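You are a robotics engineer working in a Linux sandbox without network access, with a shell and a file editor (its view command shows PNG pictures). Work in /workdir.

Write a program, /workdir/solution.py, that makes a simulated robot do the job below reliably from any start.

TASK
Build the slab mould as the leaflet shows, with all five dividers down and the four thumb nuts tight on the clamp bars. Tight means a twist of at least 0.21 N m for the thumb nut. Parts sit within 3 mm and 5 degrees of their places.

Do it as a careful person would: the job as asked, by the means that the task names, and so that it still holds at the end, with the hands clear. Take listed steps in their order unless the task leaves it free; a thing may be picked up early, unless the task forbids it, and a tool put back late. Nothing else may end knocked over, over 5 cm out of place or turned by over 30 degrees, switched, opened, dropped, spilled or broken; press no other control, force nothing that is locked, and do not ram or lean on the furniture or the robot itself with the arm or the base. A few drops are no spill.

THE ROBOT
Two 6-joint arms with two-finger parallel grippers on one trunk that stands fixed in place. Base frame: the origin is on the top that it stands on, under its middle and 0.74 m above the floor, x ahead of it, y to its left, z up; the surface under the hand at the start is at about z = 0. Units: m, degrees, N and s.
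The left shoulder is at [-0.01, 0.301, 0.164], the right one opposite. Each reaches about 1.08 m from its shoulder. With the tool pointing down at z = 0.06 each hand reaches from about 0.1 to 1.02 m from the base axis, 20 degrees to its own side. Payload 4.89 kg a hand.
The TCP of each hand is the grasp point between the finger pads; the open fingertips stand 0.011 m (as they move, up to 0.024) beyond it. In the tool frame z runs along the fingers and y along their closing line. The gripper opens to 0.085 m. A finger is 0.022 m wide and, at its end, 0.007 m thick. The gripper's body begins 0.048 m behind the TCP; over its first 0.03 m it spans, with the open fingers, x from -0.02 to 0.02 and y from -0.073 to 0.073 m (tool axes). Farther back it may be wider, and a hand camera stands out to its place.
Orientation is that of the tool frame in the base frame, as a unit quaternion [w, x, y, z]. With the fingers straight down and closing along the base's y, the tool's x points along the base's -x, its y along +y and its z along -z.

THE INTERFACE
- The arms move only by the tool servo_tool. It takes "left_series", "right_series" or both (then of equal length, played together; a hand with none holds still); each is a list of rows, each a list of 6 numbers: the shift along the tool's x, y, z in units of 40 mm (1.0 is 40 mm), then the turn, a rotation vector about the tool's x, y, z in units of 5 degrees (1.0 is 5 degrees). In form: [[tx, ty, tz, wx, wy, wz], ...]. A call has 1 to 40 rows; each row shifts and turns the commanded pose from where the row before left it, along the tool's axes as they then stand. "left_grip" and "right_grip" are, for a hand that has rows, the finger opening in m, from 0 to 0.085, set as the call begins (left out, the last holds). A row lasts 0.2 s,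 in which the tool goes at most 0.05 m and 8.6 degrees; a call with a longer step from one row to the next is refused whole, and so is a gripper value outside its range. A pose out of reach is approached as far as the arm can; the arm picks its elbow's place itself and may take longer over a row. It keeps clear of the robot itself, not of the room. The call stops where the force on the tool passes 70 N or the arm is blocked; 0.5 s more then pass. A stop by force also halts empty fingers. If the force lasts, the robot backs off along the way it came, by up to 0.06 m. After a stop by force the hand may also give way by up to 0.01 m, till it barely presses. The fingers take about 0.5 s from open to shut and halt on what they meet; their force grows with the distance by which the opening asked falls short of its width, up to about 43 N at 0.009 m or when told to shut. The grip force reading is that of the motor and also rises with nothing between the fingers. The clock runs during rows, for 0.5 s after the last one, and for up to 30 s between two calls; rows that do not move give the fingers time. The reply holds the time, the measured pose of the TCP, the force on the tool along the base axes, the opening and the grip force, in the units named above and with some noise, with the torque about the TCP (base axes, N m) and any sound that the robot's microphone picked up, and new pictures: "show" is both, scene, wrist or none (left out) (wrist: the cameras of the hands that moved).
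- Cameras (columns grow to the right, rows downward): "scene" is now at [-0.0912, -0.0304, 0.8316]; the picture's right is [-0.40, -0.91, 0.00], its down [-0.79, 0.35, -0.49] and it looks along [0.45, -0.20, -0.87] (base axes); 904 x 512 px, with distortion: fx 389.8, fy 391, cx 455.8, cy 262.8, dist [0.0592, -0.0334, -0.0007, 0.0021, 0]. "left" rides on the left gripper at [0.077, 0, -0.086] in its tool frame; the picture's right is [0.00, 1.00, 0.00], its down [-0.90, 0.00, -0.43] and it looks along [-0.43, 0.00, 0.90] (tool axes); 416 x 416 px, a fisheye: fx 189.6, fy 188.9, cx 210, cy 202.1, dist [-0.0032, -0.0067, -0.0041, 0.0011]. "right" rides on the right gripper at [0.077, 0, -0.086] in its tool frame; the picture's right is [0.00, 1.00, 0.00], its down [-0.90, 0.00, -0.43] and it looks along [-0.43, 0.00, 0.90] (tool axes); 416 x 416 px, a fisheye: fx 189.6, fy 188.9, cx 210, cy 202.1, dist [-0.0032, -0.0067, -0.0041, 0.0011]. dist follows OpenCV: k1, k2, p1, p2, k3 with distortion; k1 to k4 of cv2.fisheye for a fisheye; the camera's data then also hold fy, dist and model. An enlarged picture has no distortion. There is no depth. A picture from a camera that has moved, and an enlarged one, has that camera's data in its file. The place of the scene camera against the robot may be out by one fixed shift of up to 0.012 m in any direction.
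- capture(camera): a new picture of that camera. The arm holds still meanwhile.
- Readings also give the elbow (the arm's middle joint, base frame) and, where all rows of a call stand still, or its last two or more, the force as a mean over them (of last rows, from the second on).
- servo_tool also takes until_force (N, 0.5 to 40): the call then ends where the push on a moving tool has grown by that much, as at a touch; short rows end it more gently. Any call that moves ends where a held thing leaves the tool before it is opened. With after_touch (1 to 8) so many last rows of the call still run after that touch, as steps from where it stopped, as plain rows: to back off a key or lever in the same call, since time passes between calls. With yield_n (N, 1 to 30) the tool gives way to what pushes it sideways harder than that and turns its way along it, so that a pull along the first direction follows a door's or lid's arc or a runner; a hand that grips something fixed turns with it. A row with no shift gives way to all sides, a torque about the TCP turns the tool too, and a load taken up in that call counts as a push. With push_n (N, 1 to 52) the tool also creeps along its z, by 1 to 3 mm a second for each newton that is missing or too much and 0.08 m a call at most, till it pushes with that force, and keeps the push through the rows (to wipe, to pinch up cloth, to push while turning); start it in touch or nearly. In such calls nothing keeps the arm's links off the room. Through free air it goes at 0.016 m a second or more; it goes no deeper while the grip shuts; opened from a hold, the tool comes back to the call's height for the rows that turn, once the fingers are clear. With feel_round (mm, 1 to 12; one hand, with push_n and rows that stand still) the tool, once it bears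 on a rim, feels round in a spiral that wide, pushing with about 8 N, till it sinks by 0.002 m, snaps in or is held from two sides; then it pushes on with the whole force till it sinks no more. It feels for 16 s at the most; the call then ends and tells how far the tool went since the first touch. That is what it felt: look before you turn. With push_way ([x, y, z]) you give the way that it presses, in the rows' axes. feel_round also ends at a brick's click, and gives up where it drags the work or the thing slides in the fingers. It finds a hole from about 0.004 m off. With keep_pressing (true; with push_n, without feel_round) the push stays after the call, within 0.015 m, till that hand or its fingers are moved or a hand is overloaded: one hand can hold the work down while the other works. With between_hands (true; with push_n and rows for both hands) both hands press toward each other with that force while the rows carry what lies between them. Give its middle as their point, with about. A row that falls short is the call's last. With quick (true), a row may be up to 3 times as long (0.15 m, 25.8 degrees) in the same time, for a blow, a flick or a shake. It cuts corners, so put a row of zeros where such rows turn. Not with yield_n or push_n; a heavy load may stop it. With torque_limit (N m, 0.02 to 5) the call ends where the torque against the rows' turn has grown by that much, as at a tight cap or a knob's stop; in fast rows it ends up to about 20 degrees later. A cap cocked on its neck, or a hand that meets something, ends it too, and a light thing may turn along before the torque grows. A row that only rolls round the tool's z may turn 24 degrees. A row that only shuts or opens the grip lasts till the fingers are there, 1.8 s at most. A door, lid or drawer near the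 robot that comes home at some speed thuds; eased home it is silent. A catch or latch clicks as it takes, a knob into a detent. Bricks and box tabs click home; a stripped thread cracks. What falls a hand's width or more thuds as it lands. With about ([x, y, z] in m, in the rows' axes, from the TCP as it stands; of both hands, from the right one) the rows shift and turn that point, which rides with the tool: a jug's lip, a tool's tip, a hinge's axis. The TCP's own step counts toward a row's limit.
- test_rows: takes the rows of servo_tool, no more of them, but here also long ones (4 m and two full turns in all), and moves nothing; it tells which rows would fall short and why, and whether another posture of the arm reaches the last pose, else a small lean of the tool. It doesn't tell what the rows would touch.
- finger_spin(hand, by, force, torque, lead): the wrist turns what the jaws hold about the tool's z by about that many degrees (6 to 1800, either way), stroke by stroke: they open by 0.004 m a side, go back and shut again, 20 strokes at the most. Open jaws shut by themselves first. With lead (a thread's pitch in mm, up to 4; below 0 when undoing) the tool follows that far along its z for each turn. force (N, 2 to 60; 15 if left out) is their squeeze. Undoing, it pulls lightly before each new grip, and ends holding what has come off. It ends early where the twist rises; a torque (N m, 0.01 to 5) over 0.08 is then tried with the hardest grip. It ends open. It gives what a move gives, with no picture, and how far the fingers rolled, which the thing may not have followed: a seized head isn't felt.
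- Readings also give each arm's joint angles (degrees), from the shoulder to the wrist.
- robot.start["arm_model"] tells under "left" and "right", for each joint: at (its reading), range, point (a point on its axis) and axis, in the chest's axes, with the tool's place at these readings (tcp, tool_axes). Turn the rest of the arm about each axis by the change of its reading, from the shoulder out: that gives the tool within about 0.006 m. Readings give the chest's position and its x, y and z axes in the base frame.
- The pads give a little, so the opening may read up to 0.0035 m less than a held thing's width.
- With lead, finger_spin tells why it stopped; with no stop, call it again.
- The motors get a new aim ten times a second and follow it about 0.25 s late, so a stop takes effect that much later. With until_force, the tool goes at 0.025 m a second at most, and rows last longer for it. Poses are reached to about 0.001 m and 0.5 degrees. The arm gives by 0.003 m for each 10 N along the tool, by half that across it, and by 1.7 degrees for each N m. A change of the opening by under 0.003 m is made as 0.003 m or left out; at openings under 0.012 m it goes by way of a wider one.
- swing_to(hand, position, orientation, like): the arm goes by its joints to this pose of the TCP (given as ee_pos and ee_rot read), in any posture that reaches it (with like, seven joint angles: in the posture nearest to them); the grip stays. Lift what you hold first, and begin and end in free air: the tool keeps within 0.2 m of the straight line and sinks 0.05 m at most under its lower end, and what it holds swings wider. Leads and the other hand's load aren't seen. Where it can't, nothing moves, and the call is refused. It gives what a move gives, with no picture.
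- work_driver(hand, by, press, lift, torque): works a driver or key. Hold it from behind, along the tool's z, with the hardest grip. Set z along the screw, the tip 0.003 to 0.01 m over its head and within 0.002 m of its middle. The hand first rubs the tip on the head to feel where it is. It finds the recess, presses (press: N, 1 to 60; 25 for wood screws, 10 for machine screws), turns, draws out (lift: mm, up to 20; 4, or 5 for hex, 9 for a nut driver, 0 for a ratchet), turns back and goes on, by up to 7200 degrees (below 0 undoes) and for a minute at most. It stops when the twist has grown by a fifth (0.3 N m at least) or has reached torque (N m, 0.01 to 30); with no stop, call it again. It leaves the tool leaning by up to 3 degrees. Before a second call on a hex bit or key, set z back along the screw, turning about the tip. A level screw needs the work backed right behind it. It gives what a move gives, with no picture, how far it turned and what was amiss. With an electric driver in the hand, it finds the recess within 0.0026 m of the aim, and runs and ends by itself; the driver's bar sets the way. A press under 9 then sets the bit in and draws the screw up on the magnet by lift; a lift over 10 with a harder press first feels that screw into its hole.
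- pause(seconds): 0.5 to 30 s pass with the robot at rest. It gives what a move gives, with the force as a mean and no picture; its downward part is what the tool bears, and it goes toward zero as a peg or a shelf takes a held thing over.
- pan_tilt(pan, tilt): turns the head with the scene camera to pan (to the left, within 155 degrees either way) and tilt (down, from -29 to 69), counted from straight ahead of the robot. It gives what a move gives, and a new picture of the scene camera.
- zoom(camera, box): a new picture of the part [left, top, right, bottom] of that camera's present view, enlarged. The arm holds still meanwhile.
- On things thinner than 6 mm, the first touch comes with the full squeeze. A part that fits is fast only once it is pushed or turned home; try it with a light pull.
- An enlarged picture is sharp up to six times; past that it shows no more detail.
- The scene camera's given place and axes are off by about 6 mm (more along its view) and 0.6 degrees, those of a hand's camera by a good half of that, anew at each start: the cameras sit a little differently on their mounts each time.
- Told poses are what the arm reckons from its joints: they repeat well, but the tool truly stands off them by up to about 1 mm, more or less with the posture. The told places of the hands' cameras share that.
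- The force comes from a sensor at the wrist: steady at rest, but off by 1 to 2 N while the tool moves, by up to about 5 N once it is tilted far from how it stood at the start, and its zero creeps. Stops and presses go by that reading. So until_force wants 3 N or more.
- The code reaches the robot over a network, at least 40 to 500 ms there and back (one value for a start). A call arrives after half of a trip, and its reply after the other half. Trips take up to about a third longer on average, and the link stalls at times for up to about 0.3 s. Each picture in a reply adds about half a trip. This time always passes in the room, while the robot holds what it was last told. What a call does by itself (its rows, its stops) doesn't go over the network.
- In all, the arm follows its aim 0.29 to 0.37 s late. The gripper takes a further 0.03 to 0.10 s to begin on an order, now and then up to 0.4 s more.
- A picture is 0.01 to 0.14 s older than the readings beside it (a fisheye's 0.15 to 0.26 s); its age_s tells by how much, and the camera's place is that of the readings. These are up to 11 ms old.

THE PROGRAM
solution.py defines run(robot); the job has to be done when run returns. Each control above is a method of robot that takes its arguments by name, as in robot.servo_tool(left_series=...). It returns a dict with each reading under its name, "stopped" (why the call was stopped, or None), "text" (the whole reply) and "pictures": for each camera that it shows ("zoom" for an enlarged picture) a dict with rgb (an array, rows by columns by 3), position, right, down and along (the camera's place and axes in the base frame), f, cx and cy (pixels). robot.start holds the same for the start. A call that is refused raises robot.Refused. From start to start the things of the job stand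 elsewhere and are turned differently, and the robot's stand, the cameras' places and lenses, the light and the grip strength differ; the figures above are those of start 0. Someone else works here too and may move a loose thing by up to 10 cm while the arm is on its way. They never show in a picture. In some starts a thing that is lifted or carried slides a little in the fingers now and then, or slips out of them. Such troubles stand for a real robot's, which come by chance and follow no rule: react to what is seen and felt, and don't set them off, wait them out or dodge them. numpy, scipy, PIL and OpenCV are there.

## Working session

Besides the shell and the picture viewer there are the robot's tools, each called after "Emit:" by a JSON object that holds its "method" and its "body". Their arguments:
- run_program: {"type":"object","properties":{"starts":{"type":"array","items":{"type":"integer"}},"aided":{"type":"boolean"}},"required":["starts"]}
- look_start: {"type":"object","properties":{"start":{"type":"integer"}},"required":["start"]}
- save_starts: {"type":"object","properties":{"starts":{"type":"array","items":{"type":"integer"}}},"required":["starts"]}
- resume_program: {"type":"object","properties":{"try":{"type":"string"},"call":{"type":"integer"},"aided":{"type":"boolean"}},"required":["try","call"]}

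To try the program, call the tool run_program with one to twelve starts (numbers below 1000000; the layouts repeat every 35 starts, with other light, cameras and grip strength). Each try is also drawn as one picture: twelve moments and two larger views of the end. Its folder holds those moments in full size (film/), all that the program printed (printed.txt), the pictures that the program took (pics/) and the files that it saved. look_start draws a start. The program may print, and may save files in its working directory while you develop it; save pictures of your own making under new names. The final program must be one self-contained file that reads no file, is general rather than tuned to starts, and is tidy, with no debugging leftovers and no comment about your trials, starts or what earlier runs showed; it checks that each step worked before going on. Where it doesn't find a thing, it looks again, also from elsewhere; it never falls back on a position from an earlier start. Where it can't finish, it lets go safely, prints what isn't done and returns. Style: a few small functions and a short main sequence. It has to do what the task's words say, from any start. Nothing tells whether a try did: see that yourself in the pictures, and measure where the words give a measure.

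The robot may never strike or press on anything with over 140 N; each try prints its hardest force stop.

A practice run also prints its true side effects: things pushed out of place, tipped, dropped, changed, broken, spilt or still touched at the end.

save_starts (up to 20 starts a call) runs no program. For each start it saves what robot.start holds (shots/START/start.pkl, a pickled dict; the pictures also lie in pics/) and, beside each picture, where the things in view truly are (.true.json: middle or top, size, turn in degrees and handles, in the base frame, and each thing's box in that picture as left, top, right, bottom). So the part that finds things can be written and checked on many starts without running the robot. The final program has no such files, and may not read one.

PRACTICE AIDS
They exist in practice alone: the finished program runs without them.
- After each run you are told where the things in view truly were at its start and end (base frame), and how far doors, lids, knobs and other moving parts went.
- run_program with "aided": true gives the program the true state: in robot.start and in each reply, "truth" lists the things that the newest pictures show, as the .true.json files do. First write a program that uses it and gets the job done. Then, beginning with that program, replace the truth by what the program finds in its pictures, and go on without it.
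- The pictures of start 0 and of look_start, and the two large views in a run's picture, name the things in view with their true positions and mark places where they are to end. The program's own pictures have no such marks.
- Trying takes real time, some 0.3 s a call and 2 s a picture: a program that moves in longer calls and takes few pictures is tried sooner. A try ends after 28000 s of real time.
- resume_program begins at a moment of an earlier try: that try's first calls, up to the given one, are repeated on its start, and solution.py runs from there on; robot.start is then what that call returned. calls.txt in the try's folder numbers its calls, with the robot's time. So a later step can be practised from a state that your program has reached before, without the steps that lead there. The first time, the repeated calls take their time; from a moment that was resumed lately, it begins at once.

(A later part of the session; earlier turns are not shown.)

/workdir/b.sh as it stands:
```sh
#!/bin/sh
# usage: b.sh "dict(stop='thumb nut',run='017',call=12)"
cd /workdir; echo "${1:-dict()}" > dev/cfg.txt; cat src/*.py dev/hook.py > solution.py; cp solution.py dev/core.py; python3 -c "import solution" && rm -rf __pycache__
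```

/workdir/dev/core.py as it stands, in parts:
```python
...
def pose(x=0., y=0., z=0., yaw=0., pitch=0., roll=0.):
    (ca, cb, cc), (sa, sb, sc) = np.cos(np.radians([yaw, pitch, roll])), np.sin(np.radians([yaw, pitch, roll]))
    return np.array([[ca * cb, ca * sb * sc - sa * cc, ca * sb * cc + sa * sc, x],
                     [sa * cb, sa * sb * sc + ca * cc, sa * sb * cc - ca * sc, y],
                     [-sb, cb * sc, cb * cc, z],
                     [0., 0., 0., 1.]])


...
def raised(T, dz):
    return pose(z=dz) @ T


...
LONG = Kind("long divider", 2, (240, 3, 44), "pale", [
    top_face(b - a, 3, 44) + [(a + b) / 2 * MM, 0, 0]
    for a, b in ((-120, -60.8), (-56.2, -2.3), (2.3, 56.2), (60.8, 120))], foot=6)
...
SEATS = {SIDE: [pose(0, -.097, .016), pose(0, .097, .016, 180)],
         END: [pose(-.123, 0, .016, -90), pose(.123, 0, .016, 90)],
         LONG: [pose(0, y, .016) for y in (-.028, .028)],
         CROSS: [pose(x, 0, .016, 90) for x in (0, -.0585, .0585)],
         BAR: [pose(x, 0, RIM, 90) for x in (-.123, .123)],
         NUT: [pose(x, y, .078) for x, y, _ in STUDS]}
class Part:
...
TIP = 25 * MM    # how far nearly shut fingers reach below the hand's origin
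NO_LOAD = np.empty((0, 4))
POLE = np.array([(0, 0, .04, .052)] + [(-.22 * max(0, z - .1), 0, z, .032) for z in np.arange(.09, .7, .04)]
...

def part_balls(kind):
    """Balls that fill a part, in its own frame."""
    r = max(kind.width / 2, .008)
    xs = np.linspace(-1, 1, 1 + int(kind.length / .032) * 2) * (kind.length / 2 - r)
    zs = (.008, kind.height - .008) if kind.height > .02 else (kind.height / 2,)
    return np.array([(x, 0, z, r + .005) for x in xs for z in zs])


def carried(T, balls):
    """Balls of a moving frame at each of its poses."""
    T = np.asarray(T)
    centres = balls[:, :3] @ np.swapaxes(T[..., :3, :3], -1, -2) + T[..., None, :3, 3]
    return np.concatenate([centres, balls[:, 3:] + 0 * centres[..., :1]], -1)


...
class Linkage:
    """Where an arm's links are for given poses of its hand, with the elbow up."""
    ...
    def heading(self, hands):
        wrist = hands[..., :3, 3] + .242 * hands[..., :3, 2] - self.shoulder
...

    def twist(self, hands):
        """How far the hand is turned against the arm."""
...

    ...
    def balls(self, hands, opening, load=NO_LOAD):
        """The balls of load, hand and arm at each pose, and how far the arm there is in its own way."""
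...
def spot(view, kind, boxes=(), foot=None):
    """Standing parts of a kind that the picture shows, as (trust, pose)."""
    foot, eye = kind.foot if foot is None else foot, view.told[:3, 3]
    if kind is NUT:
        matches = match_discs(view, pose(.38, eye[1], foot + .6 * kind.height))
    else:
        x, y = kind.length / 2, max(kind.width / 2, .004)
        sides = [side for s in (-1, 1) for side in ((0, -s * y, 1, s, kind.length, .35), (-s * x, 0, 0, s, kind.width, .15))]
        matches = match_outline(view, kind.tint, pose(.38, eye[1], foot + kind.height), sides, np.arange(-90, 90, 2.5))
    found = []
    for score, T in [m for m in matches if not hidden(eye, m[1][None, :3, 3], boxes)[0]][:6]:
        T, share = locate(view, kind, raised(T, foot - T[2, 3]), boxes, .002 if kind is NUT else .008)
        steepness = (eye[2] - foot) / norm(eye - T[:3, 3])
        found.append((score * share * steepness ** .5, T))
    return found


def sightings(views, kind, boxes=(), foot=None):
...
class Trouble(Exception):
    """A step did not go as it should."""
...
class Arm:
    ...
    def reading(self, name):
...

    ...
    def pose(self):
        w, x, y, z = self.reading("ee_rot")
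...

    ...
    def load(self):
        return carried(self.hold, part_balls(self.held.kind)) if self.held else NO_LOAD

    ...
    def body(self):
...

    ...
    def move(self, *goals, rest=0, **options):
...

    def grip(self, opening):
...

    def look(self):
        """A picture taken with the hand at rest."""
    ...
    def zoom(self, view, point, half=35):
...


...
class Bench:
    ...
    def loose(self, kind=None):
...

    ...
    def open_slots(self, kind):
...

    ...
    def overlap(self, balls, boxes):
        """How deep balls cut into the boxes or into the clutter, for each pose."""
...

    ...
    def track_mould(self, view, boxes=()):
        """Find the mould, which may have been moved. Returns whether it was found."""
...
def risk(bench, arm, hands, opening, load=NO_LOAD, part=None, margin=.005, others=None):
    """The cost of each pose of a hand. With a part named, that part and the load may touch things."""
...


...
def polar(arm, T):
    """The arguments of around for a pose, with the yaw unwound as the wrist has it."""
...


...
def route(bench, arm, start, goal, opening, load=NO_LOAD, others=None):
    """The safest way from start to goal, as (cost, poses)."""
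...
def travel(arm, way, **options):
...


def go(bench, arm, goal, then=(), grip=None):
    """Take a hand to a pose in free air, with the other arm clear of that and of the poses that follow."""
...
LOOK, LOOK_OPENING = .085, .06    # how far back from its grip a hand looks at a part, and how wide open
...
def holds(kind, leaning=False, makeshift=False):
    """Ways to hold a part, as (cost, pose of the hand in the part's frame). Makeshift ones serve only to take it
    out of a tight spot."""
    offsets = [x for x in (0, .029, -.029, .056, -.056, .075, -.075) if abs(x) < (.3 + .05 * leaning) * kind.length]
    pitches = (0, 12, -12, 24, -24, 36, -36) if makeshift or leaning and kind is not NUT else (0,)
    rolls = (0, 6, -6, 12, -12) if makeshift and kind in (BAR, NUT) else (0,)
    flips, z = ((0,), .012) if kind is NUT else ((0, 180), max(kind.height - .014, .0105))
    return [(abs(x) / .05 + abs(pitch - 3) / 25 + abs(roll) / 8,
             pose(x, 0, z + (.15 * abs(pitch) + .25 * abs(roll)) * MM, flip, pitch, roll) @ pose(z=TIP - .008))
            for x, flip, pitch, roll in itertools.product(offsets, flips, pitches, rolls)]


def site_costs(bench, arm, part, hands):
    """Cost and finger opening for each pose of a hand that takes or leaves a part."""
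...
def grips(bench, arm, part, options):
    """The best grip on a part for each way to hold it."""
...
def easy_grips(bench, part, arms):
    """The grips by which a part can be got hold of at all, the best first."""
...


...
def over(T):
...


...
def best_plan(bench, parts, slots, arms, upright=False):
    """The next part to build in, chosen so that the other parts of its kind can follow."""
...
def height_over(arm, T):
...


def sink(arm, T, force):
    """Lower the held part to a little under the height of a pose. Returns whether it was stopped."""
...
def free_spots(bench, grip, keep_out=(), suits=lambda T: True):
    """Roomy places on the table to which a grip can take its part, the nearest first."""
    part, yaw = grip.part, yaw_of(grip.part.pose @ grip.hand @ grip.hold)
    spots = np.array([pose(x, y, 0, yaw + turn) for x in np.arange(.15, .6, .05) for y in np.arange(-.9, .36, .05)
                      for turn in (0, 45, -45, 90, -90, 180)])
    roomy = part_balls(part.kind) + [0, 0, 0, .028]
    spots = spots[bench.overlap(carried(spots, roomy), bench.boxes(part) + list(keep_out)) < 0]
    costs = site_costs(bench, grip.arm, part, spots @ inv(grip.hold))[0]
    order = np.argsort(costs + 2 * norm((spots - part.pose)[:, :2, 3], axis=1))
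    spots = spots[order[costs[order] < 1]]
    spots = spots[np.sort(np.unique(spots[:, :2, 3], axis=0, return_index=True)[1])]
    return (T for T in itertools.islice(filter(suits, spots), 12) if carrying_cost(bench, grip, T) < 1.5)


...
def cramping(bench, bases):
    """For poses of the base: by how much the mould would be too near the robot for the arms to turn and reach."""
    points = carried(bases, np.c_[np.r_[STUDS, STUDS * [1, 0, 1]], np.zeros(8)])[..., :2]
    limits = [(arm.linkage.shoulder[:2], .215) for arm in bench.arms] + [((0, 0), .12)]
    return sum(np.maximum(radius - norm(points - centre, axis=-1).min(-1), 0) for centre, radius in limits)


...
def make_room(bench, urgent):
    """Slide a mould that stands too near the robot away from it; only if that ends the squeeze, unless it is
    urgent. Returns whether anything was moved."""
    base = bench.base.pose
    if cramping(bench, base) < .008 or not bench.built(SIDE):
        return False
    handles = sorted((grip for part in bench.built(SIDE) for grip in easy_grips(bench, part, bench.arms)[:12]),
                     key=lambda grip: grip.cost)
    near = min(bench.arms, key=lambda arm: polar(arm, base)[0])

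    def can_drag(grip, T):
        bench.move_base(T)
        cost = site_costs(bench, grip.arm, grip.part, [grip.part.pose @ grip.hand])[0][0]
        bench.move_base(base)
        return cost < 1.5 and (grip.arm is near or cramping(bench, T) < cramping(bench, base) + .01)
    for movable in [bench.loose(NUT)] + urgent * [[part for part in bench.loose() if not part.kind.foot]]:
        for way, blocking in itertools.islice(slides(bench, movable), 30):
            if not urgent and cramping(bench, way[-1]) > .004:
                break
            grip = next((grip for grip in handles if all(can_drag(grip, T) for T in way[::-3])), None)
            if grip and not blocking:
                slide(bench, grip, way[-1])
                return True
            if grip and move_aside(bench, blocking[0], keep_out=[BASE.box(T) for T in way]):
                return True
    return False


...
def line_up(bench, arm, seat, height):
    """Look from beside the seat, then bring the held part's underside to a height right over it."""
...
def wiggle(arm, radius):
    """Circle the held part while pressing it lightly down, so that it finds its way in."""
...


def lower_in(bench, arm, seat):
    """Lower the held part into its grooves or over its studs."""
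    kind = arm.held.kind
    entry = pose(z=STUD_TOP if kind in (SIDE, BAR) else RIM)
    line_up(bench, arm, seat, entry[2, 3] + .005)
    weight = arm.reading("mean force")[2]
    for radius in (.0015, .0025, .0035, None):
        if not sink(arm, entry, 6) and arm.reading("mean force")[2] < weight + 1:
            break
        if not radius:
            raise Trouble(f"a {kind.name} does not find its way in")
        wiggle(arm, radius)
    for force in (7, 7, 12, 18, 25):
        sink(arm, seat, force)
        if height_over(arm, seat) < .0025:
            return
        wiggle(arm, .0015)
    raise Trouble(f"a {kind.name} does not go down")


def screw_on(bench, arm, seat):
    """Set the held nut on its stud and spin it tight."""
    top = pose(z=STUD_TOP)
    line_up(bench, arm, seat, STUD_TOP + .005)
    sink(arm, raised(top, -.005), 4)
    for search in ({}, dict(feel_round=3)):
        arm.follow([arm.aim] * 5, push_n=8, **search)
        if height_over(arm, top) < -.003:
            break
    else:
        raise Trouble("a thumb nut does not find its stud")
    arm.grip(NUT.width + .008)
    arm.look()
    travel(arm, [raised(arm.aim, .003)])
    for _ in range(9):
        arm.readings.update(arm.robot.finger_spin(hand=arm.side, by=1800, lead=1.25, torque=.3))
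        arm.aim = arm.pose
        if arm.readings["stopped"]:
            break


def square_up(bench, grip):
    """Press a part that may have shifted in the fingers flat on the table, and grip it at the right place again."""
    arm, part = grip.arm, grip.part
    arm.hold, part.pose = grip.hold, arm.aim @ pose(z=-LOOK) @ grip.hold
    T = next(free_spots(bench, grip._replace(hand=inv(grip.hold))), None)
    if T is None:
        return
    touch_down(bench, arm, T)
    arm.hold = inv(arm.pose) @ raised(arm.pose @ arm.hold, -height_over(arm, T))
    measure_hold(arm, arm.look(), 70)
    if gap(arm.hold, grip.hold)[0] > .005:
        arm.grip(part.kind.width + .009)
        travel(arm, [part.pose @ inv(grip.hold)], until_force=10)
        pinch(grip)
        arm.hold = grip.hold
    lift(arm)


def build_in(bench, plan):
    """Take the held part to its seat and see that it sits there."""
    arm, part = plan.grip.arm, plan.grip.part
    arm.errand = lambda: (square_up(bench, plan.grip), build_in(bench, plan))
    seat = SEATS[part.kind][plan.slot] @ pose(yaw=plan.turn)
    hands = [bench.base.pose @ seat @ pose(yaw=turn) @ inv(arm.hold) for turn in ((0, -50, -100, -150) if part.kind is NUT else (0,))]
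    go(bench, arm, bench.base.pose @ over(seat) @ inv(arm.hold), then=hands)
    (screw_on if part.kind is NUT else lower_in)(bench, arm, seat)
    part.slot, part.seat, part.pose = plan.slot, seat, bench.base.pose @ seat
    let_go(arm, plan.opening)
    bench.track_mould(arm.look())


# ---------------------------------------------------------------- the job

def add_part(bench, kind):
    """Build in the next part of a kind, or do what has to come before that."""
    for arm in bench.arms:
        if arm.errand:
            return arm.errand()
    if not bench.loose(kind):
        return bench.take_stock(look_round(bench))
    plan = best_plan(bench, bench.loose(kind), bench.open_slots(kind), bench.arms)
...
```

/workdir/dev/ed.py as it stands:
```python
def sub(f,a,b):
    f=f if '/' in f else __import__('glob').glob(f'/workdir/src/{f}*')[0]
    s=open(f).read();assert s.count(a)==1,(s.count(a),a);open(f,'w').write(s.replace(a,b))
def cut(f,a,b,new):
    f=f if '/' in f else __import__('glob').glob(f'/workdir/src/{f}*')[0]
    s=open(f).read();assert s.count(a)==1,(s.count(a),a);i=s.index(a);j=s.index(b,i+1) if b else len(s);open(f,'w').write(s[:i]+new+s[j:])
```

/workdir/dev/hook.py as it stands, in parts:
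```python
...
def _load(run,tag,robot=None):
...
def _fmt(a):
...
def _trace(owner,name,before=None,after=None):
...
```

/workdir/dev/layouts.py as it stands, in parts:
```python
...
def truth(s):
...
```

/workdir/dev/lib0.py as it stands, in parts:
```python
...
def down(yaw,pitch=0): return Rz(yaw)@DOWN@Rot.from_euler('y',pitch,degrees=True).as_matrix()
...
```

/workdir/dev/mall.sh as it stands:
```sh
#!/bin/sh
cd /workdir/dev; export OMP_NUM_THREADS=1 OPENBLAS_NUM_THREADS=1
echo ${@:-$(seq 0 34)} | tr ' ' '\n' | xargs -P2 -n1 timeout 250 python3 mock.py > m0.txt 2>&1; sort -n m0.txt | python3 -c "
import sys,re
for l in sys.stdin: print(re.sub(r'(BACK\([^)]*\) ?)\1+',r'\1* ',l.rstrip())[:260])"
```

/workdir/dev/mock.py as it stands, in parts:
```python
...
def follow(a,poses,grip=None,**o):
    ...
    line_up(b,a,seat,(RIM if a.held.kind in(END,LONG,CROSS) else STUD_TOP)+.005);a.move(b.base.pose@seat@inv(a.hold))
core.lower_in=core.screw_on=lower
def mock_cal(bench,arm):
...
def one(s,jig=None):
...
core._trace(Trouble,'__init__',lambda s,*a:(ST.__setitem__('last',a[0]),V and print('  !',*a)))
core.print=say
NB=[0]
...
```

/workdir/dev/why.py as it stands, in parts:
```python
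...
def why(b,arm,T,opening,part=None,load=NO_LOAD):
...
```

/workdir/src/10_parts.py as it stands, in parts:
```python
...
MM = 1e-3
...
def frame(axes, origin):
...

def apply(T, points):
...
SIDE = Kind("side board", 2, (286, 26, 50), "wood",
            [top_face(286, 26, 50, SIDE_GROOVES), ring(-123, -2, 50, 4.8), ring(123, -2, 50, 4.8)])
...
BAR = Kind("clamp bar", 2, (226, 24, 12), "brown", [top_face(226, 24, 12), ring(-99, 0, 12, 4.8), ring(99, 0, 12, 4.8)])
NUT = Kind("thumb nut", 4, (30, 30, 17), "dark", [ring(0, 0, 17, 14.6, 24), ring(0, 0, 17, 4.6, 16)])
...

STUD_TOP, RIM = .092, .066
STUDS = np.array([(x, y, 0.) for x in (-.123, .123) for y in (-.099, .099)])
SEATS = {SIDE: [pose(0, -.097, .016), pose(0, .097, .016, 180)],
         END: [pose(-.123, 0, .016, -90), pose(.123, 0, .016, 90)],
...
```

```bash
cd /workdir/dev; python3 - <<'E'
from core import *
from core import _load,_e6 as e6
import core
b=_load('025_start13','c152');L,R=b.arms
R.aim=raised(R.aim,-.034)
seat=SEATS[LONG][1]@pose(yaw=180);goal=b.base.pose@over(seat)@inv(R.hold)
c,way=route(b,R,R.aim,goal,R.opening,R.load);print(c,len(way),[e6(T) for T in way[::4]])
c2,way2=route(b,R,R.aim,goal,R.opening,R.load,L.body());print(c2)
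print(risk(b,R,[R.aim]+way,R.opening,R.load,margin=.025))
print(polar(R,R.aim),polar(R,goal))
b=_load('025_start13','v150');L,R=b.arms;print(e6(L.aim),e6(R.aim))
R.held=b.loose(LONG)[0];R.hold=pose(-.0299,0,-.0473);R.aim=R.aim@pose(z=LOOK)
c,way=route(b,R,R.aim,goal,R.opening,R.load);print(c,len(way),[e6(T) for T in way[::4]])
print(risk(b,R,[R.aim]+way,R.opening,R.load,margin=.025))
E
grep -n "def _trace" -A8 hook.py | head -3; diff <(sed -n '/^def take/,/^def let_go/p' ../runs/025_start13/solution.py) <(sed -n '/^def take/,/^def let_go/p' core.py)
```

```text
3.1715022819581224 21 ['[300.2 -278.2 185.1 | 6.8 0.0 0.0]', '[300.2 -278.2 372.3 | 6.8 0.0 0.0]', '[324.8 -196.2 372.3 | 36.7 0.0 0.0]', '[327.3 -103.1 372.3 | 66.6 0.0 0.0]', '[312.8 -29.3 332.3 | 89.0 0.0 0.0]', '[312.8 -29.3 172.3 | 89.0 0.0 0.0]']
3.1715022819581224
[0.79159567 2.18404774 0.88294794 0.08035846 0.         0.
 0.         0.         0.         0.         0.         0.
 0.         0.         0.         0.         0.         0.
 0.         0.         0.         0.        ]
[ 0.27882334 30.54541561  0.13825226  6.82962482  0.          0.        ] [ 0.46524201 57.09398173  0.1722964  88.98993472  0.          0.        ]
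[8.0 124.7 380.0 | -80.0 0.0 0.0] [300.2 -278.2 53.0 | 6.8 0.0 0.0]
3.1959887151332196 21 ['[300.2 -278.2 184.9 | 6.8 0.0 0.0]', '[300.2 -278.2 372.3 | 6.8 0.0 0.0]', '[324.8 -196.2 372.3 | 36.7 0.0 0.0]', '[327.3 -103.1 372.3 | 66.6 0.0 0.0]', '[312.8 -29.3 332.3 | 89.0 0.0 0.0]', '[312.8 -29.3 172.3 | 89.0 0.0 0.0]']
[0.78826483 2.23817712 0.88449959 0.08268054 0.         0.
 0.         0.         0.         0.         0.         0.
 0.         0.         0.         0.         0.         0.
 0.         0.         0.         0.        ]
67:def _trace(owner,name,before=None,after=None):
68-    if not (name in owner if isinstance(owner,dict) else hasattr(owner,name)): return
69-    f=owner[name] if isinstance(owner,dict) else getattr(owner,name)
```

```bash
cd /workdir/dev; python3 - <<'E'
from ed import *
sub('50','urgent * [[part','bool(urgent) * [[part')
sub('30','''return carried(self.hold, part_balls(self.held.kind)) if''','''return carried(self.hold, part_balls(self.held.kind, .003)) if''')
sub('15','''def part_balls(kind):
    """Balls that fill a part, in its own frame."""''','''def part_balls(kind, margin=.005):
    """Balls that fill a part and a margin round it, in its own frame."""''')
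sub('15','(x, 0, z, r + .005)','(x, 0, z, r + margin)')
sub('50','''    roomy = part_balls(part.kind) + [0, 0, 0, .028]
    spots = spots[bench.overlap(carried(spots, roomy), bench''','''    spots = spots[bench.overlap(carried(spots, part_balls(part.kind, .033)), bench''')
sub('40','''    return [(abs(x) / .05 + abs(pitch - 3) / 25 + abs(roll) / 8,
             pose(x, 0, z + (.15 * abs(pitch) + .25 * abs(roll)) * MM, flip, pitch, roll) @ pose(z=TIP - .008))
            for x, flip, pitch, roll in itertools.product(offsets, flips, pitches, rolls)]
''','''    found = []
    for x, flip, pitch, roll in itertools.product(offsets, flips, pitches, rolls):
        hand = pose(x, 0, z + (.15 * abs(pitch) + .25 * abs(roll)) * MM, flip, pitch, roll) @ pose(z=TIP - .008)
        end = apply(inv(hand), (kind.length / 2 * (1 if flip else -1), 0, kind.height)) - EYE
        blind = kind.foot > 0 and end[0] < .6 * end[2]    # the divider's end would be out of the camera's sight
        found.append((abs(x) / .05 + abs(pitch - 3) / 25 + abs(roll) / 8 + 1.5 * blind, hand))
    return found
''')
sub('15','''NO_LOAD =''','''EYE = np.array([-.077, 0, .086])
NO_LOAD =''')
cut('50','def lower_in','def square_up','''def lower_in(bench, arm, seat):
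    """Lower the held part into its grooves or over its studs, till it goes no further."""
    kind = arm.held.kind
    entry = pose(z=STUD_TOP if kind in (SIDE, BAR) else RIM)
    line_up(bench, arm, seat, entry[2, 3] + .005)
    weight = arm.reading("mean force")[2]
    for radius in (.0015, .0025, .0035, None):
        if not sink(arm, entry, 6) and arm.reading("mean force")[2] < weight + 1:
            break
        if not radius:
            raise Trouble(f"a {kind.name} does not find its way in")
        wiggle(arm, radius)
    for force, slack in ((7, .0025), (7, .0025), (12, .012), (18, .012)):
        sink(arm, seat, force)
        if height_over(arm, seat) < slack:
            return
        wiggle(arm, .0015)
    raise Trouble(f"a {kind.name} does not go down")


def start_nut(bench, arm, seat):
    """Set the held nut on the tip of its stud."""
    top = pose(z=STUD_TOP)
    line_up(bench, arm, seat, STUD_TOP + .005)
    sink(arm, raised(top, -.005), 4)
    for search in ({}, dict(feel_round=3)):
        arm.follow([arm.aim] * 5, push_n=8, **search)
        if height_over(arm, top) < -.003:
            return
    raise Trouble("a thumb nut does not find its stud")


def spin_tight(arm):
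    """Spin the nut between the fingers down. Returns whether it took the full twist."""
    for _ in range(9):
        arm.readings.update(arm.robot.finger_spin(hand=arm.side, by=1800, lead=LEAD, torque=TWIST))
        arm.aim = arm.pose
        if arm.readings["stopped"]:
            return "rose to the torque" in arm.readings["stopped"]
    return False


def press_home(arm, part):
    """Press on a built part with shut fingers, from a little above it. Returns how much too high it stands."""
    def excess():
        tips = apply(arm.pose, [(x, y, -TIP) for x in (-.011, .011) for y in (-.007, .007)])
        return tips[:, 2].min() - part.pose[2, 3] - part.kind.height
    travel(arm, [arm.aim @ pose(y=.0035)], grip=0, rest=2)
    for force in (8, 20):
        arm.move(raised(arm.aim, -excess() - .006), until_force=force)
        arm.follow([arm.aim])
        found = excess()
        if found < .002:
            break
    return found


''')
cut('50','def build_in','# ---------------------------------------------------------------- the job','''def build_in(bench, plan):
    """Take the held part to its seat and see that it sits there."""
    arm, part = plan.grip.arm, plan.grip.part
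    seat = SEATS[part.kind][plan.slot] @ pose(yaw=plan.turn)
    hands = [bench.base.pose @ seat @ pose(yaw=turn) @ inv(arm.hold) for turn in ((0, -50, -100, -150) if part.kind is NUT else (0,))]
    go(bench, arm, bench.base.pose @ over(seat) @ inv(arm.hold), then=hands)
    arm.errand = lambda: (square_up(bench, plan.grip), build_in(bench, plan))
    (start_nut if part.kind is NUT else lower_in)(bench, arm, seat)
    part.slot, part.seat, part.pose = plan.slot, seat, bench.base.pose @ seat
    arm.grip(plan.opening)
    arm.held = arm.errand = None
    if part.kind is NUT:
        arm.look()
        travel(arm, [raised(arm.aim, .003)])
        print("tight", spin_tight(arm))
    travel(arm, [raised(arm.aim, .035)])
    print("excess %.1f" % (1e3 * press_home(arm, part)))
    travel(arm, [raised(arm.aim, .01), raised(arm.aim, .01) @ pose(z=LOOK - .03)], grip=LOOK_OPENING)
    bench.track_mould(arm.look())


''')
sub('10','STUD_TOP, RIM = .092, .066\n','STUD_TOP, RIM = .092, .066\nLEAD, TWIST = 1.25, .3    # the studs\' pitch in mm, and the N m to which the nuts are tightened\n')
E
cat > x2.py <<'E'
def _truehold(arm,tag):
    T=arm.readings.get('truth') or []
    T=T['things'] if isinstance(T,dict) else T
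    k=arm.held.kind if arm.held else tag
    c=[t for t in T if t['name']==k.name]
    if c:
        t=min(c,key=lambda t:norm(np.array(t['centre'])-arm.pose[:3,3]))
        p=apply(inv(arm.pose),np.array(t['centre']))-[0,0,k.height/2]
        print('      TRUE hold',np.round(p*1e3,1),'tilt',t['tilt'],'span %.0f'%((t['foot_top_z'][1]-t['foot_top_z'][0]-k.height)*1e3))
def _zooms(arm,kind,hold):
    if kind.foot:
        v=arm.look()
        near=(hold@pose(-kind.length/2))[0,3];far=(hold@pose(kind.length/2))[0,3];near,far=min(near,far),max(near,far)
        for x in (near+.008,-.060,-.028,far): arm.zoom(v,apply(v.hand,(x,0,hold[2,3]+kind.height)))
_trace(_G,'measure_hold',None,lambda r,a,*v:_truehold(a,None))
_trace(_G,'line_up',None,lambda r,b,a,*v:_zooms(a,a.held.kind,a.hold))
_trace(_G,'lift',lambda a:(_truehold(a,None),_zooms(a,a.held.kind,a.hold)))
E
cd ..; ./b.sh "dict(code='x2.py')"; sed -i 's/^core.lower_in=core.screw_on=lower/core.lower_in=core.start_nut=lower;core.spin_tight=lambda a:True;core.press_home=lambda *a:0./; s/^core.print=say/core.print=lambda *a:None if a[0].startswith(("tight","excess")) else say(*a)/' dev/mock.py; dev/mall.sh 9 23 27 20 26 4 12 13
```

```text
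4 OK  cpu39 rows1013 SETr0.1 nut SLIDEr0.1 [60, 60] 15 SLIDEr0.1 [-60, 80] -60 SETr0.6 nut
9 BAD14 cpu31 rows826 SLIDEl0.3 [15, 20] 15 SETr3.6 bar BACK(no grip on a thumb nut) * FAILED limit
12 OK  cpu8 rows889 SETl0.1 nut SLIDEr0.2 [30, 0] 0 SETr2.3 bar TOUCHr0
13 OK  cpu6 rows782 bR1.8
20 OK  cpu19 rows1066 SLIDEl0.2 [0, 20] 15 SETr0.2 board SLIDEl0.2 [-30, 100] 30 sL2.5 SLIDEl0.2 [0, 80] 15 lR1.9 bR1.7 SETr3.4 bar
23 BAD14 cpu31 rows771 SLIDEl0.2 [0, 20] 15 SETr5.0 bar BACK(no grip on a thumb nut) * FAILED limit
26 OK  cpu43 rows1088 TOUCHr0 SETr0.4 nut SLIDEr0.7 [75, 20] 0 sL1.7 SETr0.1 nut SLIDEr0.3 [0, 280] 0 bR1.7
27 BAD14 cpu30 rows752 SETr1.8 bar BACK(no grip on a thumb nut) * FAILED limit
```

```bash
cd /workdir/dev; cat > g1.py <<'E'
from why import *
for s in map(int,sys.argv[1:]):
    b=one(s);p=b.loose(NUT)[0];print('base',e6(b.base.pose),'nut',e6(p.pose),'open',[e6(b.base.pose@SEATS[NUT][i]) for i in b.open_slots(NUT)],'wall',[round(T[1,3]+h[1],3) for T,h in b.room if h[0]>1])
    print(' truth nuts',[t['centre'][:2] for t in truth(s) if t['name']=='thumb nut'])
    for a in b.arms:
        G=easy_grips(b,p,[a]);print(a.side,[_fmt(g) for g in G[:2]])
        G2=sorted(grips(b,a,p,holds(NUT,True,True)),key=lambda g:g.cost);g=G2[0];print('  best',_fmt(g),why(b,a,p.pose@g.hand,g.opening,p),'|',why(b,a,p.pose@g.hand@pose(z=LOOK),.06,p))
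        for g in G[:2]: print('   spots',[e6(T) for T in list(free_spots(b,g))[:3]])
E
python3 g1.py 27 & python3 g1.py 9 > g9.txt; wait; cat g9.txt
```

```text
27 BAD14 cpu30 rows752 SETr1.8 bar BACK(no grip on a thumb nut) BACK(no grip on a thumb nut) FAILED limit
base [365.0 -348.0 0.0 | -91.0 0.0 0.0] nut [577.0 -759.0 0.0 | -54.0 0.0 0.0] open ['[263.9 -469.3 78.0 | -91.0 0.0 0.0]'] wall [np.float64(-0.905)]
 truth nuts [[0.492, 0.014], [0.476, -0.102], [0.577, -0.759], [0.531, -0.661]]
left []
9 BAD14 cpu31 rows826 SLIDEl0.3 [15, 20] 15 SETr3.6 bar BACK(no grip on a thumb nut) BACK(no grip on a thumb nut) FAILED limit
base [343.0 -339.0 0.0 | -75.0 0.0 0.0] nut [586.0 -700.0 0.0 | -121.0 0.0 0.0] open ['[279.2 -483.4 78.0 | -75.0 0.0 0.0]'] wall [np.float64(-0.898)]
 truth nuts [[0.547, 0.087], [0.544, 0.001], [0.564, -0.592], [0.586, -0.7]]
left []Traceback (most recent call last):
  File "/workdir/dev/g1.py", line 7, in <module>
    G2=sorted(grips(b,a,p,holds(NUT,True,True)),key=lambda g:g.cost);g=G2[0];print('  best',_fmt(g),why(b,a,p.pose@g.hand,g.opening,p),'|',why(b,a,p.pose@g.hand@pose(z=LOOK),.06,p))
                                                                                            ^^^^
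NameError: name '_fmt' is not defined
Traceback (most recent call last):
  File "/workdir/dev/g1.py", line 7, in <module>
    G2=sorted(grips(b,a,p,holds(NUT,True,True)),key=lambda g:g.cost);g=G2[0];print('  best',_fmt(g),why(b,a,p.pose@g.hand,g.opening,p),'|',why(b,a,p.pose@g.hand@pose(z=LOOK),.06,p))
                                                                                            ^^^^
NameError: name '_fmt' is not defined
```

```bash
cd /workdir/dev; cat > g1.py <<'E'
from why import *
from core import _fmt
for s in map(int,sys.argv[1:]):
    b=one(s);p=b.loose(NUT)[0]
    print([a.linkage.shoulder for a in b.arms],cramping(b,b.base.pose))
    for a in b.arms:
        pl=best_plan(b,[p],b.open_slots(NUT),[a]);print(_fmt(pl))
        S=b.base.pose@SEATS[NUT][pl.slot]
        H=[S@pose(yaw=t)@inv(pl.grip.hold) for t in range(0,360,20)]
        print(np.round(site_costs(b,a,Part(NUT,S),H)[0],1))
        for h in H[::3]: print('   ',why(b,a,h,.037),'|',why(b,a,h@pose(z=LOOK),.06))
E
python3 g1.py 27 & python3 g1.py 9 > g9.txt; wait; cat g9.txt
```

```text
27 BAD14 cpu30 rows752 SETr1.8 bar BACK(no grip on a thumb nut) BACK(no grip on a thumb nut) FAILED limit
[array([0.0599, 0.42  , 0.1641]), array([ 0.0599, -0.42  ,  0.1641])] 0.005169052686421871
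plan 1290.2 slot2 turn20 grip 1167.0 left thumb nut[577.0 -759.0 0.0 | -54.0 0.0 0.0] hand[0.0 0.0 29.0 | 0.0 0.0 0.0] o44
[119.8 119.8 119.8 119.8 119.9 119.9 120.  120.  120.1 120.1 120.2 120.2
 120.1 120.1 120.  120.  119.9 119.9]
    ex16 pole:up6+17.3 other:wr+127.8 things:f-19-4.5 | ex40 pole:up6+9.6 other:wr+112.4
    ex16 pole:up6+17.3 other:wr+127.8 | ex40 pole:up6+9.6 other:wr+112.4
    ex16 pole:up6+17.3 other:wr+127.8 | ex40 pole:up6+9.6 other:wr+112.4
    ex16 pole:up6+17.3 other:wr+127.8 things:f-19-4.5 | ex40 pole:up6+9.6 other:wr+112.4
    ex16 pole:up6+17.3 other:wr+127.8 | ex40 pole:up6+9.6 other:wr+112.4
    ex16 pole:up6+17.3 other:wr+127.8 | ex40 pole:up6+9.6 other:wr+112.4
plan 107.2 slot2 turn40 grip 0.1 right thumb nut[577.0 -759.0 0.0 | -54.0 0.0 0.0] hand[0.0 0.0 29.0 | 15.0 0.0 0.0] o44
[104.  104.  103.9 104.  104.  104.1 104.1 104.2 104.2 104.3 104.3 104.4
 104.3 104.3 104.2 104.2 104.1 104.1]
    upper:cam-3.8 pole:up7+21.0 things:f-19-4.5 | pole:up7+34.3
    upper:cam+10.5 pole:up7+21.0 | pole:up7+34.3
    pole:up7+21.0 | pole:up7+34.3
    pole:up7+21.0 things:f-19-4.5 | pole:up7+34.3
    pole:up7+21.0 | pole:up7+34.3
    pole:up7+21.0 | pole:up7+34.3
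9 BAD14 cpu31 rows826 SLIDEl0.3 [15, 20] 15 SETr3.6 bar BACK(no grip on a thumb nut) BACK(no grip on a thumb nut) FAILED limit
[array([0.0601, 0.4199, 0.1638]), array([ 0.0601, -0.4201,  0.1638])] 0.0
plan 1190.7 slot2 turn0 grip 1017.9 left thumb nut[586.0 -700.0 0.0 | -121.0 0.0 0.0] hand[0.0 0.0 29.0 | 60.0 0.0 0.0] o44
[169.4 169.4 169.5 169.5 169.6 169.6 169.7 169.7 169.8 169.8 169.8 169.8
 169.7 169.7 169.6 169.6 169.5 169.5]
    ex33 pole:up6+15.8 other:wr+96.9 things:f-19-4.5 | ex56 pole:up6+8.1 other:wr+114.0
    ex33 pole:up6+15.8 other:wr+96.9 | ex56 pole:up6+8.1 other:wr+114.0
    ex33 pole:up6+15.8 other:wr+96.9 | ex56 pole:up6+8.1 other:wr+114.0
    ex33 pole:up6+15.8 other:wr+96.9 things:f-19-4.5 | ex56 pole:up6+8.1 other:wr+114.0
    ex33 pole:up6+15.8 other:wr+96.9 | ex56 pole:up6+8.1 other:wr+114.0
    ex33 pole:up6+15.8 other:wr+96.9 | ex56 pole:up6+8.1 other:wr+114.0
plan 40.9 slot2 turn20 grip 0.1 right thumb nut[586.0 -700.0 0.0 | -121.0 0.0 0.0] hand[0.0 0.0 29.0 | 75.0 0.0 0.0] o44
[37.6 37.6 37.6 37.7 37.7 37.8 37.8 37.9 37.9 38.  43.2 38.  37.9 37.9
 37.8 37.8 37.7 37.7]
    things:f-19-4.5 | pole:up7+12.2
     | pole:up7+12.2
     | pole:up7+12.2
    things:f-19-4.5 | pole:up7+12.2
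     | pole:up7+12.2
     | pole:up7+12.2
```

```bash
cd /workdir/dev; python3 - <<'E'
from core import *
L=Linkage(np.array([.06,-.42,.164]))
for y in np.arange(-.2,-.72,-.03):
    H=np.array([pose(x,y,.192) for x in np.arange(.16,.36,.01)]);H=np.array([h@pose(yaw=L.heading(h)) for h in H])
    own=np.min([L.balls(H@pose(yaw=t),.06)[1] for t in (0,60,-60,120,-120)],0)
    print('%.2f'%y,' '.join('%3d'%(o*1e3) for o in own))
print('     ',' '.join('%3d'%(o*1e2) for o in np.arange(.16,.36,.01)))
E
```

```text
-0.20 -63 -68 -73 -78 -84 -90 -96 -102 -109 -116 -123 -129 -132 -135 -139 -142 -146 -150 -154 -158
-0.23 -41 -44 -48 -53 -57 -64 -71 -78 -85 -92 -100 -108 -116 -124 -130 -133 -137 -141 -145 -149
-0.26 -23 -26 -30 -35 -39 -44 -50 -55 -62 -71 -79 -87 -96 -105 -113 -122 -130 -133 -137 -142
-0.29   0  -5 -11 -18 -24 -29 -35 -40 -46 -53 -60 -69 -78 -88 -97 -106 -116 -125 -131 -135
-0.32  39  25  12   0  -7 -15 -23 -28 -34 -41 -47 -54 -63 -73 -83 -93 -103 -113 -123 -130
-0.35  78  65  44  27  11   0  -9 -18 -26 -32 -39 -46 -53 -62 -72 -83 -93 -103 -114 -119
-0.38  71  71  74  77  35  14   0  -9 -19 -26 -33 -40 -47 -55 -65 -76 -83 -88 -93 -98
-0.41  71  71  71  74 101  99  68  48  29  14   0  -9 -21 -30 -39 -48 -57 -65 -72 -80
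-0.44  69  71  72  65  71  58  83  84  67  54  37  23   9  -4 -15 -27 -38 -50 -60 -69
-0.47  71  71  66  43  68  59  32  46  49  48  39  28  16   2  -9 -21 -33 -45 -57 -68
-0.50  72  51  33  18  42  48  37  19   9  13  10   6   0 -11 -21 -31 -42 -54 -66 -76
-0.53  25  13   2  -3  14  20  18   7  -6 -22 -25 -26 -31 -38 -45 -54 -63 -73 -84 -93
-0.56  -7 -13 -19 -24 -13  -9 -12 -17 -26 -39 -52 -63 -67 -70 -76 -83 -91 -99 -108 -116
-0.59 -28 -32 -36 -40 -43 -40 -42 -48 -56 -64 -75 -86 -99 -105 -109 -115 -121 -128 -135 -143
-0.62 -47 -51 -55 -60 -66 -72 -76 -80 -86 -94 -103 -113 -123 -129 -133 -136 -140 -144 -148 -152
-0.65 -73 -78 -82 -88 -93 -99 -105 -111 -117 -124 -129 -132 -135 -139 -142 -146 -150 -153 -157 -161
-0.68 -103 -107 -111 -116 -121 -126 -130 -132 -134 -137 -140 -143 -146 -150 -153 -157 -160 -163 -166 -169
-0.71 -130 -132 -133 -135 -137 -139 -142 -144 -147 -149 -152 -155 -158 -161 -163 -166 -169 -171 -174 -178
       16  17  18  19  20  21  22  23  24  25  26  27  28  29  30  31  32  33  34  35
```

```bash
cd /workdir/dev; python3 - <<'E'
from ed import *
sub('50','''    limits = [(arm.linkage.shoulder[:2], .215) for arm in bench.arms] + [((0, 0), .12)]
''','''    limits = [((0, 0), .12)] + [(arm.linkage.shoulder[:2] + offset, radius) for arm in bench.arms
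                                for offset, radius in (((0, 0), .215), ((.165, -.035 * arm.linkage.sign), .074))]
''')
sub('50','if cramping(bench, base) < .008 or','if cramping(bench, base) < (.001 if urgent else .008) or')
E
cd ..; ./b.sh "dict(code='x2.py')"; dev/mall.sh 9 23 27 
```

```text
9 OK  cpu7 rows875 SLIDEl0.3 [-15, 100] 30 SETr3.6 bar
23 OK  cpu7 rows834 SLIDEl0.2 [30, 60] 0 SETr5.0 bar
27 OK  cpu8 rows845 SLIDEr0.3 [-15, -20] 15 SETr1.8 bar
```

Emit:
{"method": "run_program", "body": {"starts": [2,12,27,5], "aided": true}}

```text
start 2: the program ran to its end; ended at 1659 s after 550 calls; force stops 0; side effects: none; picture: runs/026_start2/film.png
truly, at the start (base frame, m): slab mould base middle [0.306, -0.048, 0.046], turned -86.0 degrees; side board middle [0.334, 0.145, 0.025], turned 0.0 degrees; end board middle [0.166, 0.272, 0.025], turned -13.0 degrees; clamp bar middle [0.607, -0.454, 0.006], turned -11.0 degrees; side board middle [0.468, 0.201, 0.025], turned 178.0 degrees; end board middle [0.262, 0.344, 0.025], turned -169.0 degrees; clamp bar middle [0.331, -0.496, 0.006], turned 20.0 degrees; long divider middle [0.318, -0.255, 0.028], turned 3.0 degrees; long divider middle [0.32, -0.288, 0.028], turned 3.0 degrees; cross divider middle [0.322, -0.321, 0.028], turned 3.0 degrees; cross divider middle [0.323, -0.354, 0.028], turned 3.0 degrees; cross divider middle [0.325, -0.387, 0.028], turned 3.0 degrees; thumb nut middle [0.438, 0.268, 0.009], turned 18.0 degrees; thumb nut middle [0.491, 0.267, 0.009], turned -105.0 degrees; thumb nut middle [0.48, -0.192, 0.009], turned -133.0 degrees; thumb nut middle [0.541, -0.347, 0.009], turned -17.0 degrees
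truly, at the end (base frame, m): slab mould base middle [0.301, -0.05, 0.046], turned -86.0 degrees; side board middle [0.203, -0.057, 0.041], turned -86.0 degrees; end board middle [0.292, 0.072, 0.041], turned -176.0 degrees; clamp bar middle [0.294, 0.072, 0.072], turned 4.0 degrees; side board middle [0.398, -0.045, 0.041], turned 94.0 degrees; end board middle [0.308, -0.173, 0.041], turned 4.0 degrees; clamp bar middle [0.308, -0.174, 0.072], turned 3.0 degrees; long divider middle [0.271, -0.053, 0.038], turned 94.0 degrees; long divider middle [0.328, -0.05, 0.038], turned 94.0 degrees; cross divider middle [0.296, 0.008, 0.038], turned 4.0 degrees; cross divider middle [0.299, -0.051, 0.038], turned 4.0 degrees; cross divider middle [0.303, -0.11, 0.038], turned 4.0 degrees; thumb nut middle [0.194, 0.066, 0.086], turned 20.0 degrees; thumb nut middle [0.392, 0.079, 0.086], turned -133.0 degrees; thumb nut middle [0.21, -0.179, 0.086], turned -156.0 degrees; thumb nut middle [0.407, -0.167, 0.086], turned -14.0 degrees

start 12: the program ran to its end; ended at 417 s after 189 calls; force stops 0; side effects: none; picture: runs/026_start12/film.png
truly, at the start (base frame, m): slab mould base middle [0.224, -0.083, 0.046], turned 2.0 degrees; side board middle [0.24, 0.135, 0.025], turned -170.0 degrees; end board middle [0.334, 0.282, 0.025], turned 5.0 degrees; clamp bar middle [0.378, -0.462, 0.006], turned -17.0 degrees; side board middle [0.23, 0.216, 0.025], turned -174.0 degrees; end board middle [0.302, 0.327, 0.025], turned 179.0 degrees; clamp bar middle [0.402, -0.544, 0.006], turned -4.0 degrees; long divider middle [0.319, -0.244, 0.028], turned 3.0 degrees; long divider middle [0.32, -0.277, 0.028], turned 3.0 degrees; cross divider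 middle [0.322, -0.31, 0.028], turned 3.0 degrees; cross divider middle [0.323, -0.343, 0.028], turned 3.0 degrees; cross divider middle [0.325, -0.376, 0.028], turned 3.0 degrees; thumb nut middle [0.436, 0.362, 0.009], turned 13.0 degrees; thumb nut middle [0.277, 0.375, 0.009], turned -177.0 degrees; thumb nut middle [0.416, 0.031, 0.009], turned 128.0 degrees; thumb nut middle [0.634, -0.41, 0.009], turned -110.0 degrees
truly, at the end (base frame, m): slab mould base middle [0.246, -0.085, 0.046], turned 0.0 degrees; side board middle [0.247, 0.074, 0.013], turned 178.0 degrees; end board middle [0.334, 0.282, 0.025], turned 5.0 degrees; clamp bar middle [0.378, -0.462, 0.006], turned -17.0 degrees; side board middle [0.246, 0.012, 0.041], turned -179.0 degrees; end board middle [0.302, 0.327, 0.025], turned 179.0 degrees; clamp bar middle [0.402, -0.544, 0.006], turned -4.0 degrees; long divider middle [0.319, -0.244, 0.028], turned 3.0 degrees; long divider middle [0.32, -0.277, 0.028], turned 3.0 degrees; cross divider middle [0.322, -0.31, 0.028], turned 3.0 degrees; cross divider middle [0.323, -0.343, 0.028], turned 3.0 degrees; cross divider middle [0.325, -0.376, 0.028], turned 3.0 degrees; thumb nut middle [0.436, 0.362, 0.009], turned 13.0 degrees; thumb nut middle [0.277, 0.375, 0.009], turned -177.0 degrees; thumb nut middle [0.45, 0.049, 0.009], turned 128.0 degrees; thumb nut middle [0.634, -0.41, 0.009], turned -110.0 degrees

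start 27: the program ran to its end; ended at 1597 s after 525 calls; force stops 0; side effects: none; picture: runs/026_start27/film.png
truly, at the start (base frame, m): slab mould base middle [0.365, -0.348, 0.046], turned -91.0 degrees; side board middle [0.248, -0.122, 0.025], turned -8.0 degrees; end board middle [0.323, -0.021, 0.025], turned -1.0 degrees; clamp bar middle [0.395, -0.846, 0.006], turned -5.0 degrees; side board middle [0.289, 0.069, 0.025], turned 0.0 degrees; end board middle [0.251, 0.027, 0.025], turned 178.0 degrees; clamp bar middle [0.302, -0.785, 0.006], turned 3.0 degrees; long divider middle [0.261, -0.59, 0.028], turned -23.0 degrees; long divider middle [0.248, -0.621, 0.028], turned -23.0 degrees; cross divider middle [0.236, -0.651, 0.028], turned -23.0 degrees; cross divider middle [0.223, -0.682, 0.028], turned -23.0 degrees; cross divider middle [0.21, -0.712, 0.028], turned -23.0 degrees; thumb nut middle [0.492, 0.014, 0.009], turned 129.0 degrees; thumb nut middle [0.476, -0.102, 0.009], turned -99.0 degrees; thumb nut middle [0.577, -0.759, 0.009], turned -54.0 degrees; thumb nut middle [0.531, -0.661, 0.009], turned 76.0 degrees
truly, at the end (base frame, m): slab mould base middle [0.348, -0.368, 0.046], turned -79.0 degrees; side board middle [0.253, -0.388, 0.041], turned -79.0 degrees; end board middle [0.372, -0.49, 0.041], turned 12.0 degrees; clamp bar middle [0.372, -0.49, 0.072], turned 11.0 degrees; side board middle [0.444, -0.35, 0.041], turned 101.0 degrees; end board middle [0.323, -0.248, 0.041], turned -169.0 degrees; clamp bar middle [0.324, -0.248, 0.072], turned 11.0 degrees; long divider middle [0.376, -0.364, 0.038], turned -78.0 degrees; long divider middle [0.32, -0.375, 0.038], turned -79.0 degrees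; cross divider middle [0.348, -0.369, 0.038], turned 11.0 degrees; cross divider middle [0.337, -0.312, 0.038], turned 11.0 degrees; cross divider middle [0.36, -0.427, 0.038], turned 11.0 degrees; thumb nut middle [0.227, -0.267, 0.086], turned 72.0 degrees; thumb nut middle [0.421, -0.228, 0.086], turned 168.0 degrees; thumb nut middle [0.275, -0.508, 0.086], turned -76.0 degrees; thumb nut middle [0.469, -0.47, 0.086], turned 73.0 degrees

start 5: the program ran to its end; ended at 1647 s after 623 calls; force stops 0; side effects: none; picture: runs/026_start5/film.png
truly, at the start (base frame, m): slab mould base middle [0.264, -0.279, 0.046], turned -90.0 degrees; side board middle [0.27, -0.07, 0.025], turned -7.0 degrees; end board middle [0.215, 0.016, 0.025], turned -1.0 degrees; clamp bar middle [0.215, -0.7, 0.006], turned -7.0 degrees; side board middle [0.521, 0.088, 0.025], turned 87.0 degrees; end board middle [0.134, 0.078, 0.025], turned -164.0 degrees; clamp bar middle [0.274, -0.767, 0.006], turned 176.0 degrees; long divider middle [0.307, -0.496, 0.028], turned -4.0 degrees; long divider middle [0.305, -0.529, 0.028], turned -4.0 degrees; cross divider middle [0.303, -0.562, 0.028], turned -4.0 degrees; cross divider middle [0.301, -0.595, 0.028], turned -4.0 degrees; cross divider middle [0.298, -0.628, 0.028], turned -4.0 degrees; thumb nut middle [0.424, -0.328, 0.009], turned 49.0 degrees; thumb nut middle [0.381, 0.023, 0.009], turned -168.0 degrees; thumb nut middle [0.549, -0.68, 0.009], turned 137.0 degrees; thumb nut middle [0.613, -0.609, 0.009], turned 93.0 degrees
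truly, at the end (base frame, m): slab mould base middle [0.258, -0.208, 0.046], turned -49.0 degrees; side board middle [0.185, -0.272, 0.041], turned -49.0 degrees; end board middle [0.338, -0.301, 0.041], turned 41.0 degrees; clamp bar middle [0.178, -0.115, 0.072], turned 41.0 degrees; side board middle [0.332, -0.145, 0.041], turned 131.0 degrees; end board middle [0.177, -0.115, 0.041], turned -139.0 degrees; clamp bar middle [0.34, -0.301, 0.072], turned -139.0 degrees; long divider middle [0.28, -0.19, 0.038], turned -49.0 degrees; long divider middle [0.237, -0.227, 0.038], turned -49.0 degrees; cross divider middle [0.298, -0.252, 0.038], turned 41.0 degrees; cross divider middle [0.259, -0.209, 0.038], turned 41.0 degrees; cross divider middle [0.22, -0.165, 0.038], turned 41.0 degrees; thumb nut middle [-0.012, 0.121, 0.014], turned 152.0 degrees; thumb nut middle [0.103, -0.18, 0.086], turned 115.0 degrees; thumb nut middle [0.413, -0.236, 0.086], turned -150.0 degrees; thumb nut middle [0.264, -0.366, 0.086], turned -44.0 degrees
```

```bash
cd /workdir; python3 dev/sm.py 026 | cut -c1-700; for s in 2 12 27 5; do echo $s; grep -E "^(excess|tight)" runs/026_start$s/o.txt | tr '\n' ' ' | sed 's/excess //g'; echo; done
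```

```text
## 026_start12
  [look_round@0] si@31 si@56 [set_down@65] si@72 [slide@72] si@85 #95 STOP the held thing left the tool; #95 {'heard': 'thud'}; !95 the right arm was stopped on its way (stopped in row 6 (righ; si@95 !99 a side board is not where it was seen; si@99 [look_round@99] si@119 !123 a side board is not where it was seen; si@123 [look_round@123] si@143 !147 a side board is not where it was seen; si@147 [look_round@147] si@165 !169 a side board is not where it was seen; si@169 [look_round@169] !187 the right arm has no free way; !187 the right arm has no free way; END t 417.2 cpu 111
## 026_start2
  [look_round@0] si@31 si@55 en@79 en@107 lo@131 lo@165 !209 a long divider does not go down; lo@210 [square_up@210] 
 cr@245 cr@284 cr@320 cl@364 cl@398 th@430 th@460 th@490 th@518 END t 1659.1 cpu 41
## 026_start27
  [look_round@0] si@36 si@62 [slide@62] si@74 en@99 en@130 lo@157 lo@193 cr@229 cr@263 cr@302 
 cl@336 cl@360 !365 a clamp bar has moved; cl@366 [set_down@375] cl@382 th@408 th@438 th@466 th@495 END t 1596.5 cpu 49
## 026_start5
  [look_round@0] si@33 si@59 [set_down@68] si@75 [slide@75] si@87 en@121 [slide@121] en@134 [slide@134] en@146 [slide@146] en@158 !194 a end board does not go down; en@195 [square_up@195] en@220 
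 lo@244 lo@278 cr@318 cr@354 cr@388 cl@422 cl@452 th@481 th@512 #521 STOP the held thing left the tool; !521 the right arm was stopped on its way (stopped in row 2 (righ; th@522 th@550 #573 STOP the grip shut on nothing; th@579 [set_down@587] th@594 END t 1646.8 cpu 62
2
-1.1 -1.3 -1.8 -1.4 -1.8 -1.7 -1.9 -1.8 -1.8 -1.7 -2.0 tight True -1.7 tight True -1.8 tight True -1.6 tight True -1.0 
12
-1.0 
27
-1.0 -1.1 -0.8 -0.5 -0.7 -0.7 -0.7 -1.0 -1.1 -0.8 -0.6 tight True -0.8 tight True -0.6 tight True -1.1 tight True -0.7 
5
-2.1 -2.0 -1.5 -1.5 -1.7 -1.4 -1.6 -1.6 -1.7 -1.5 -1.4 tight True -1.9 tight True -1.4 tight False -4.5 tight True -1.7 
```

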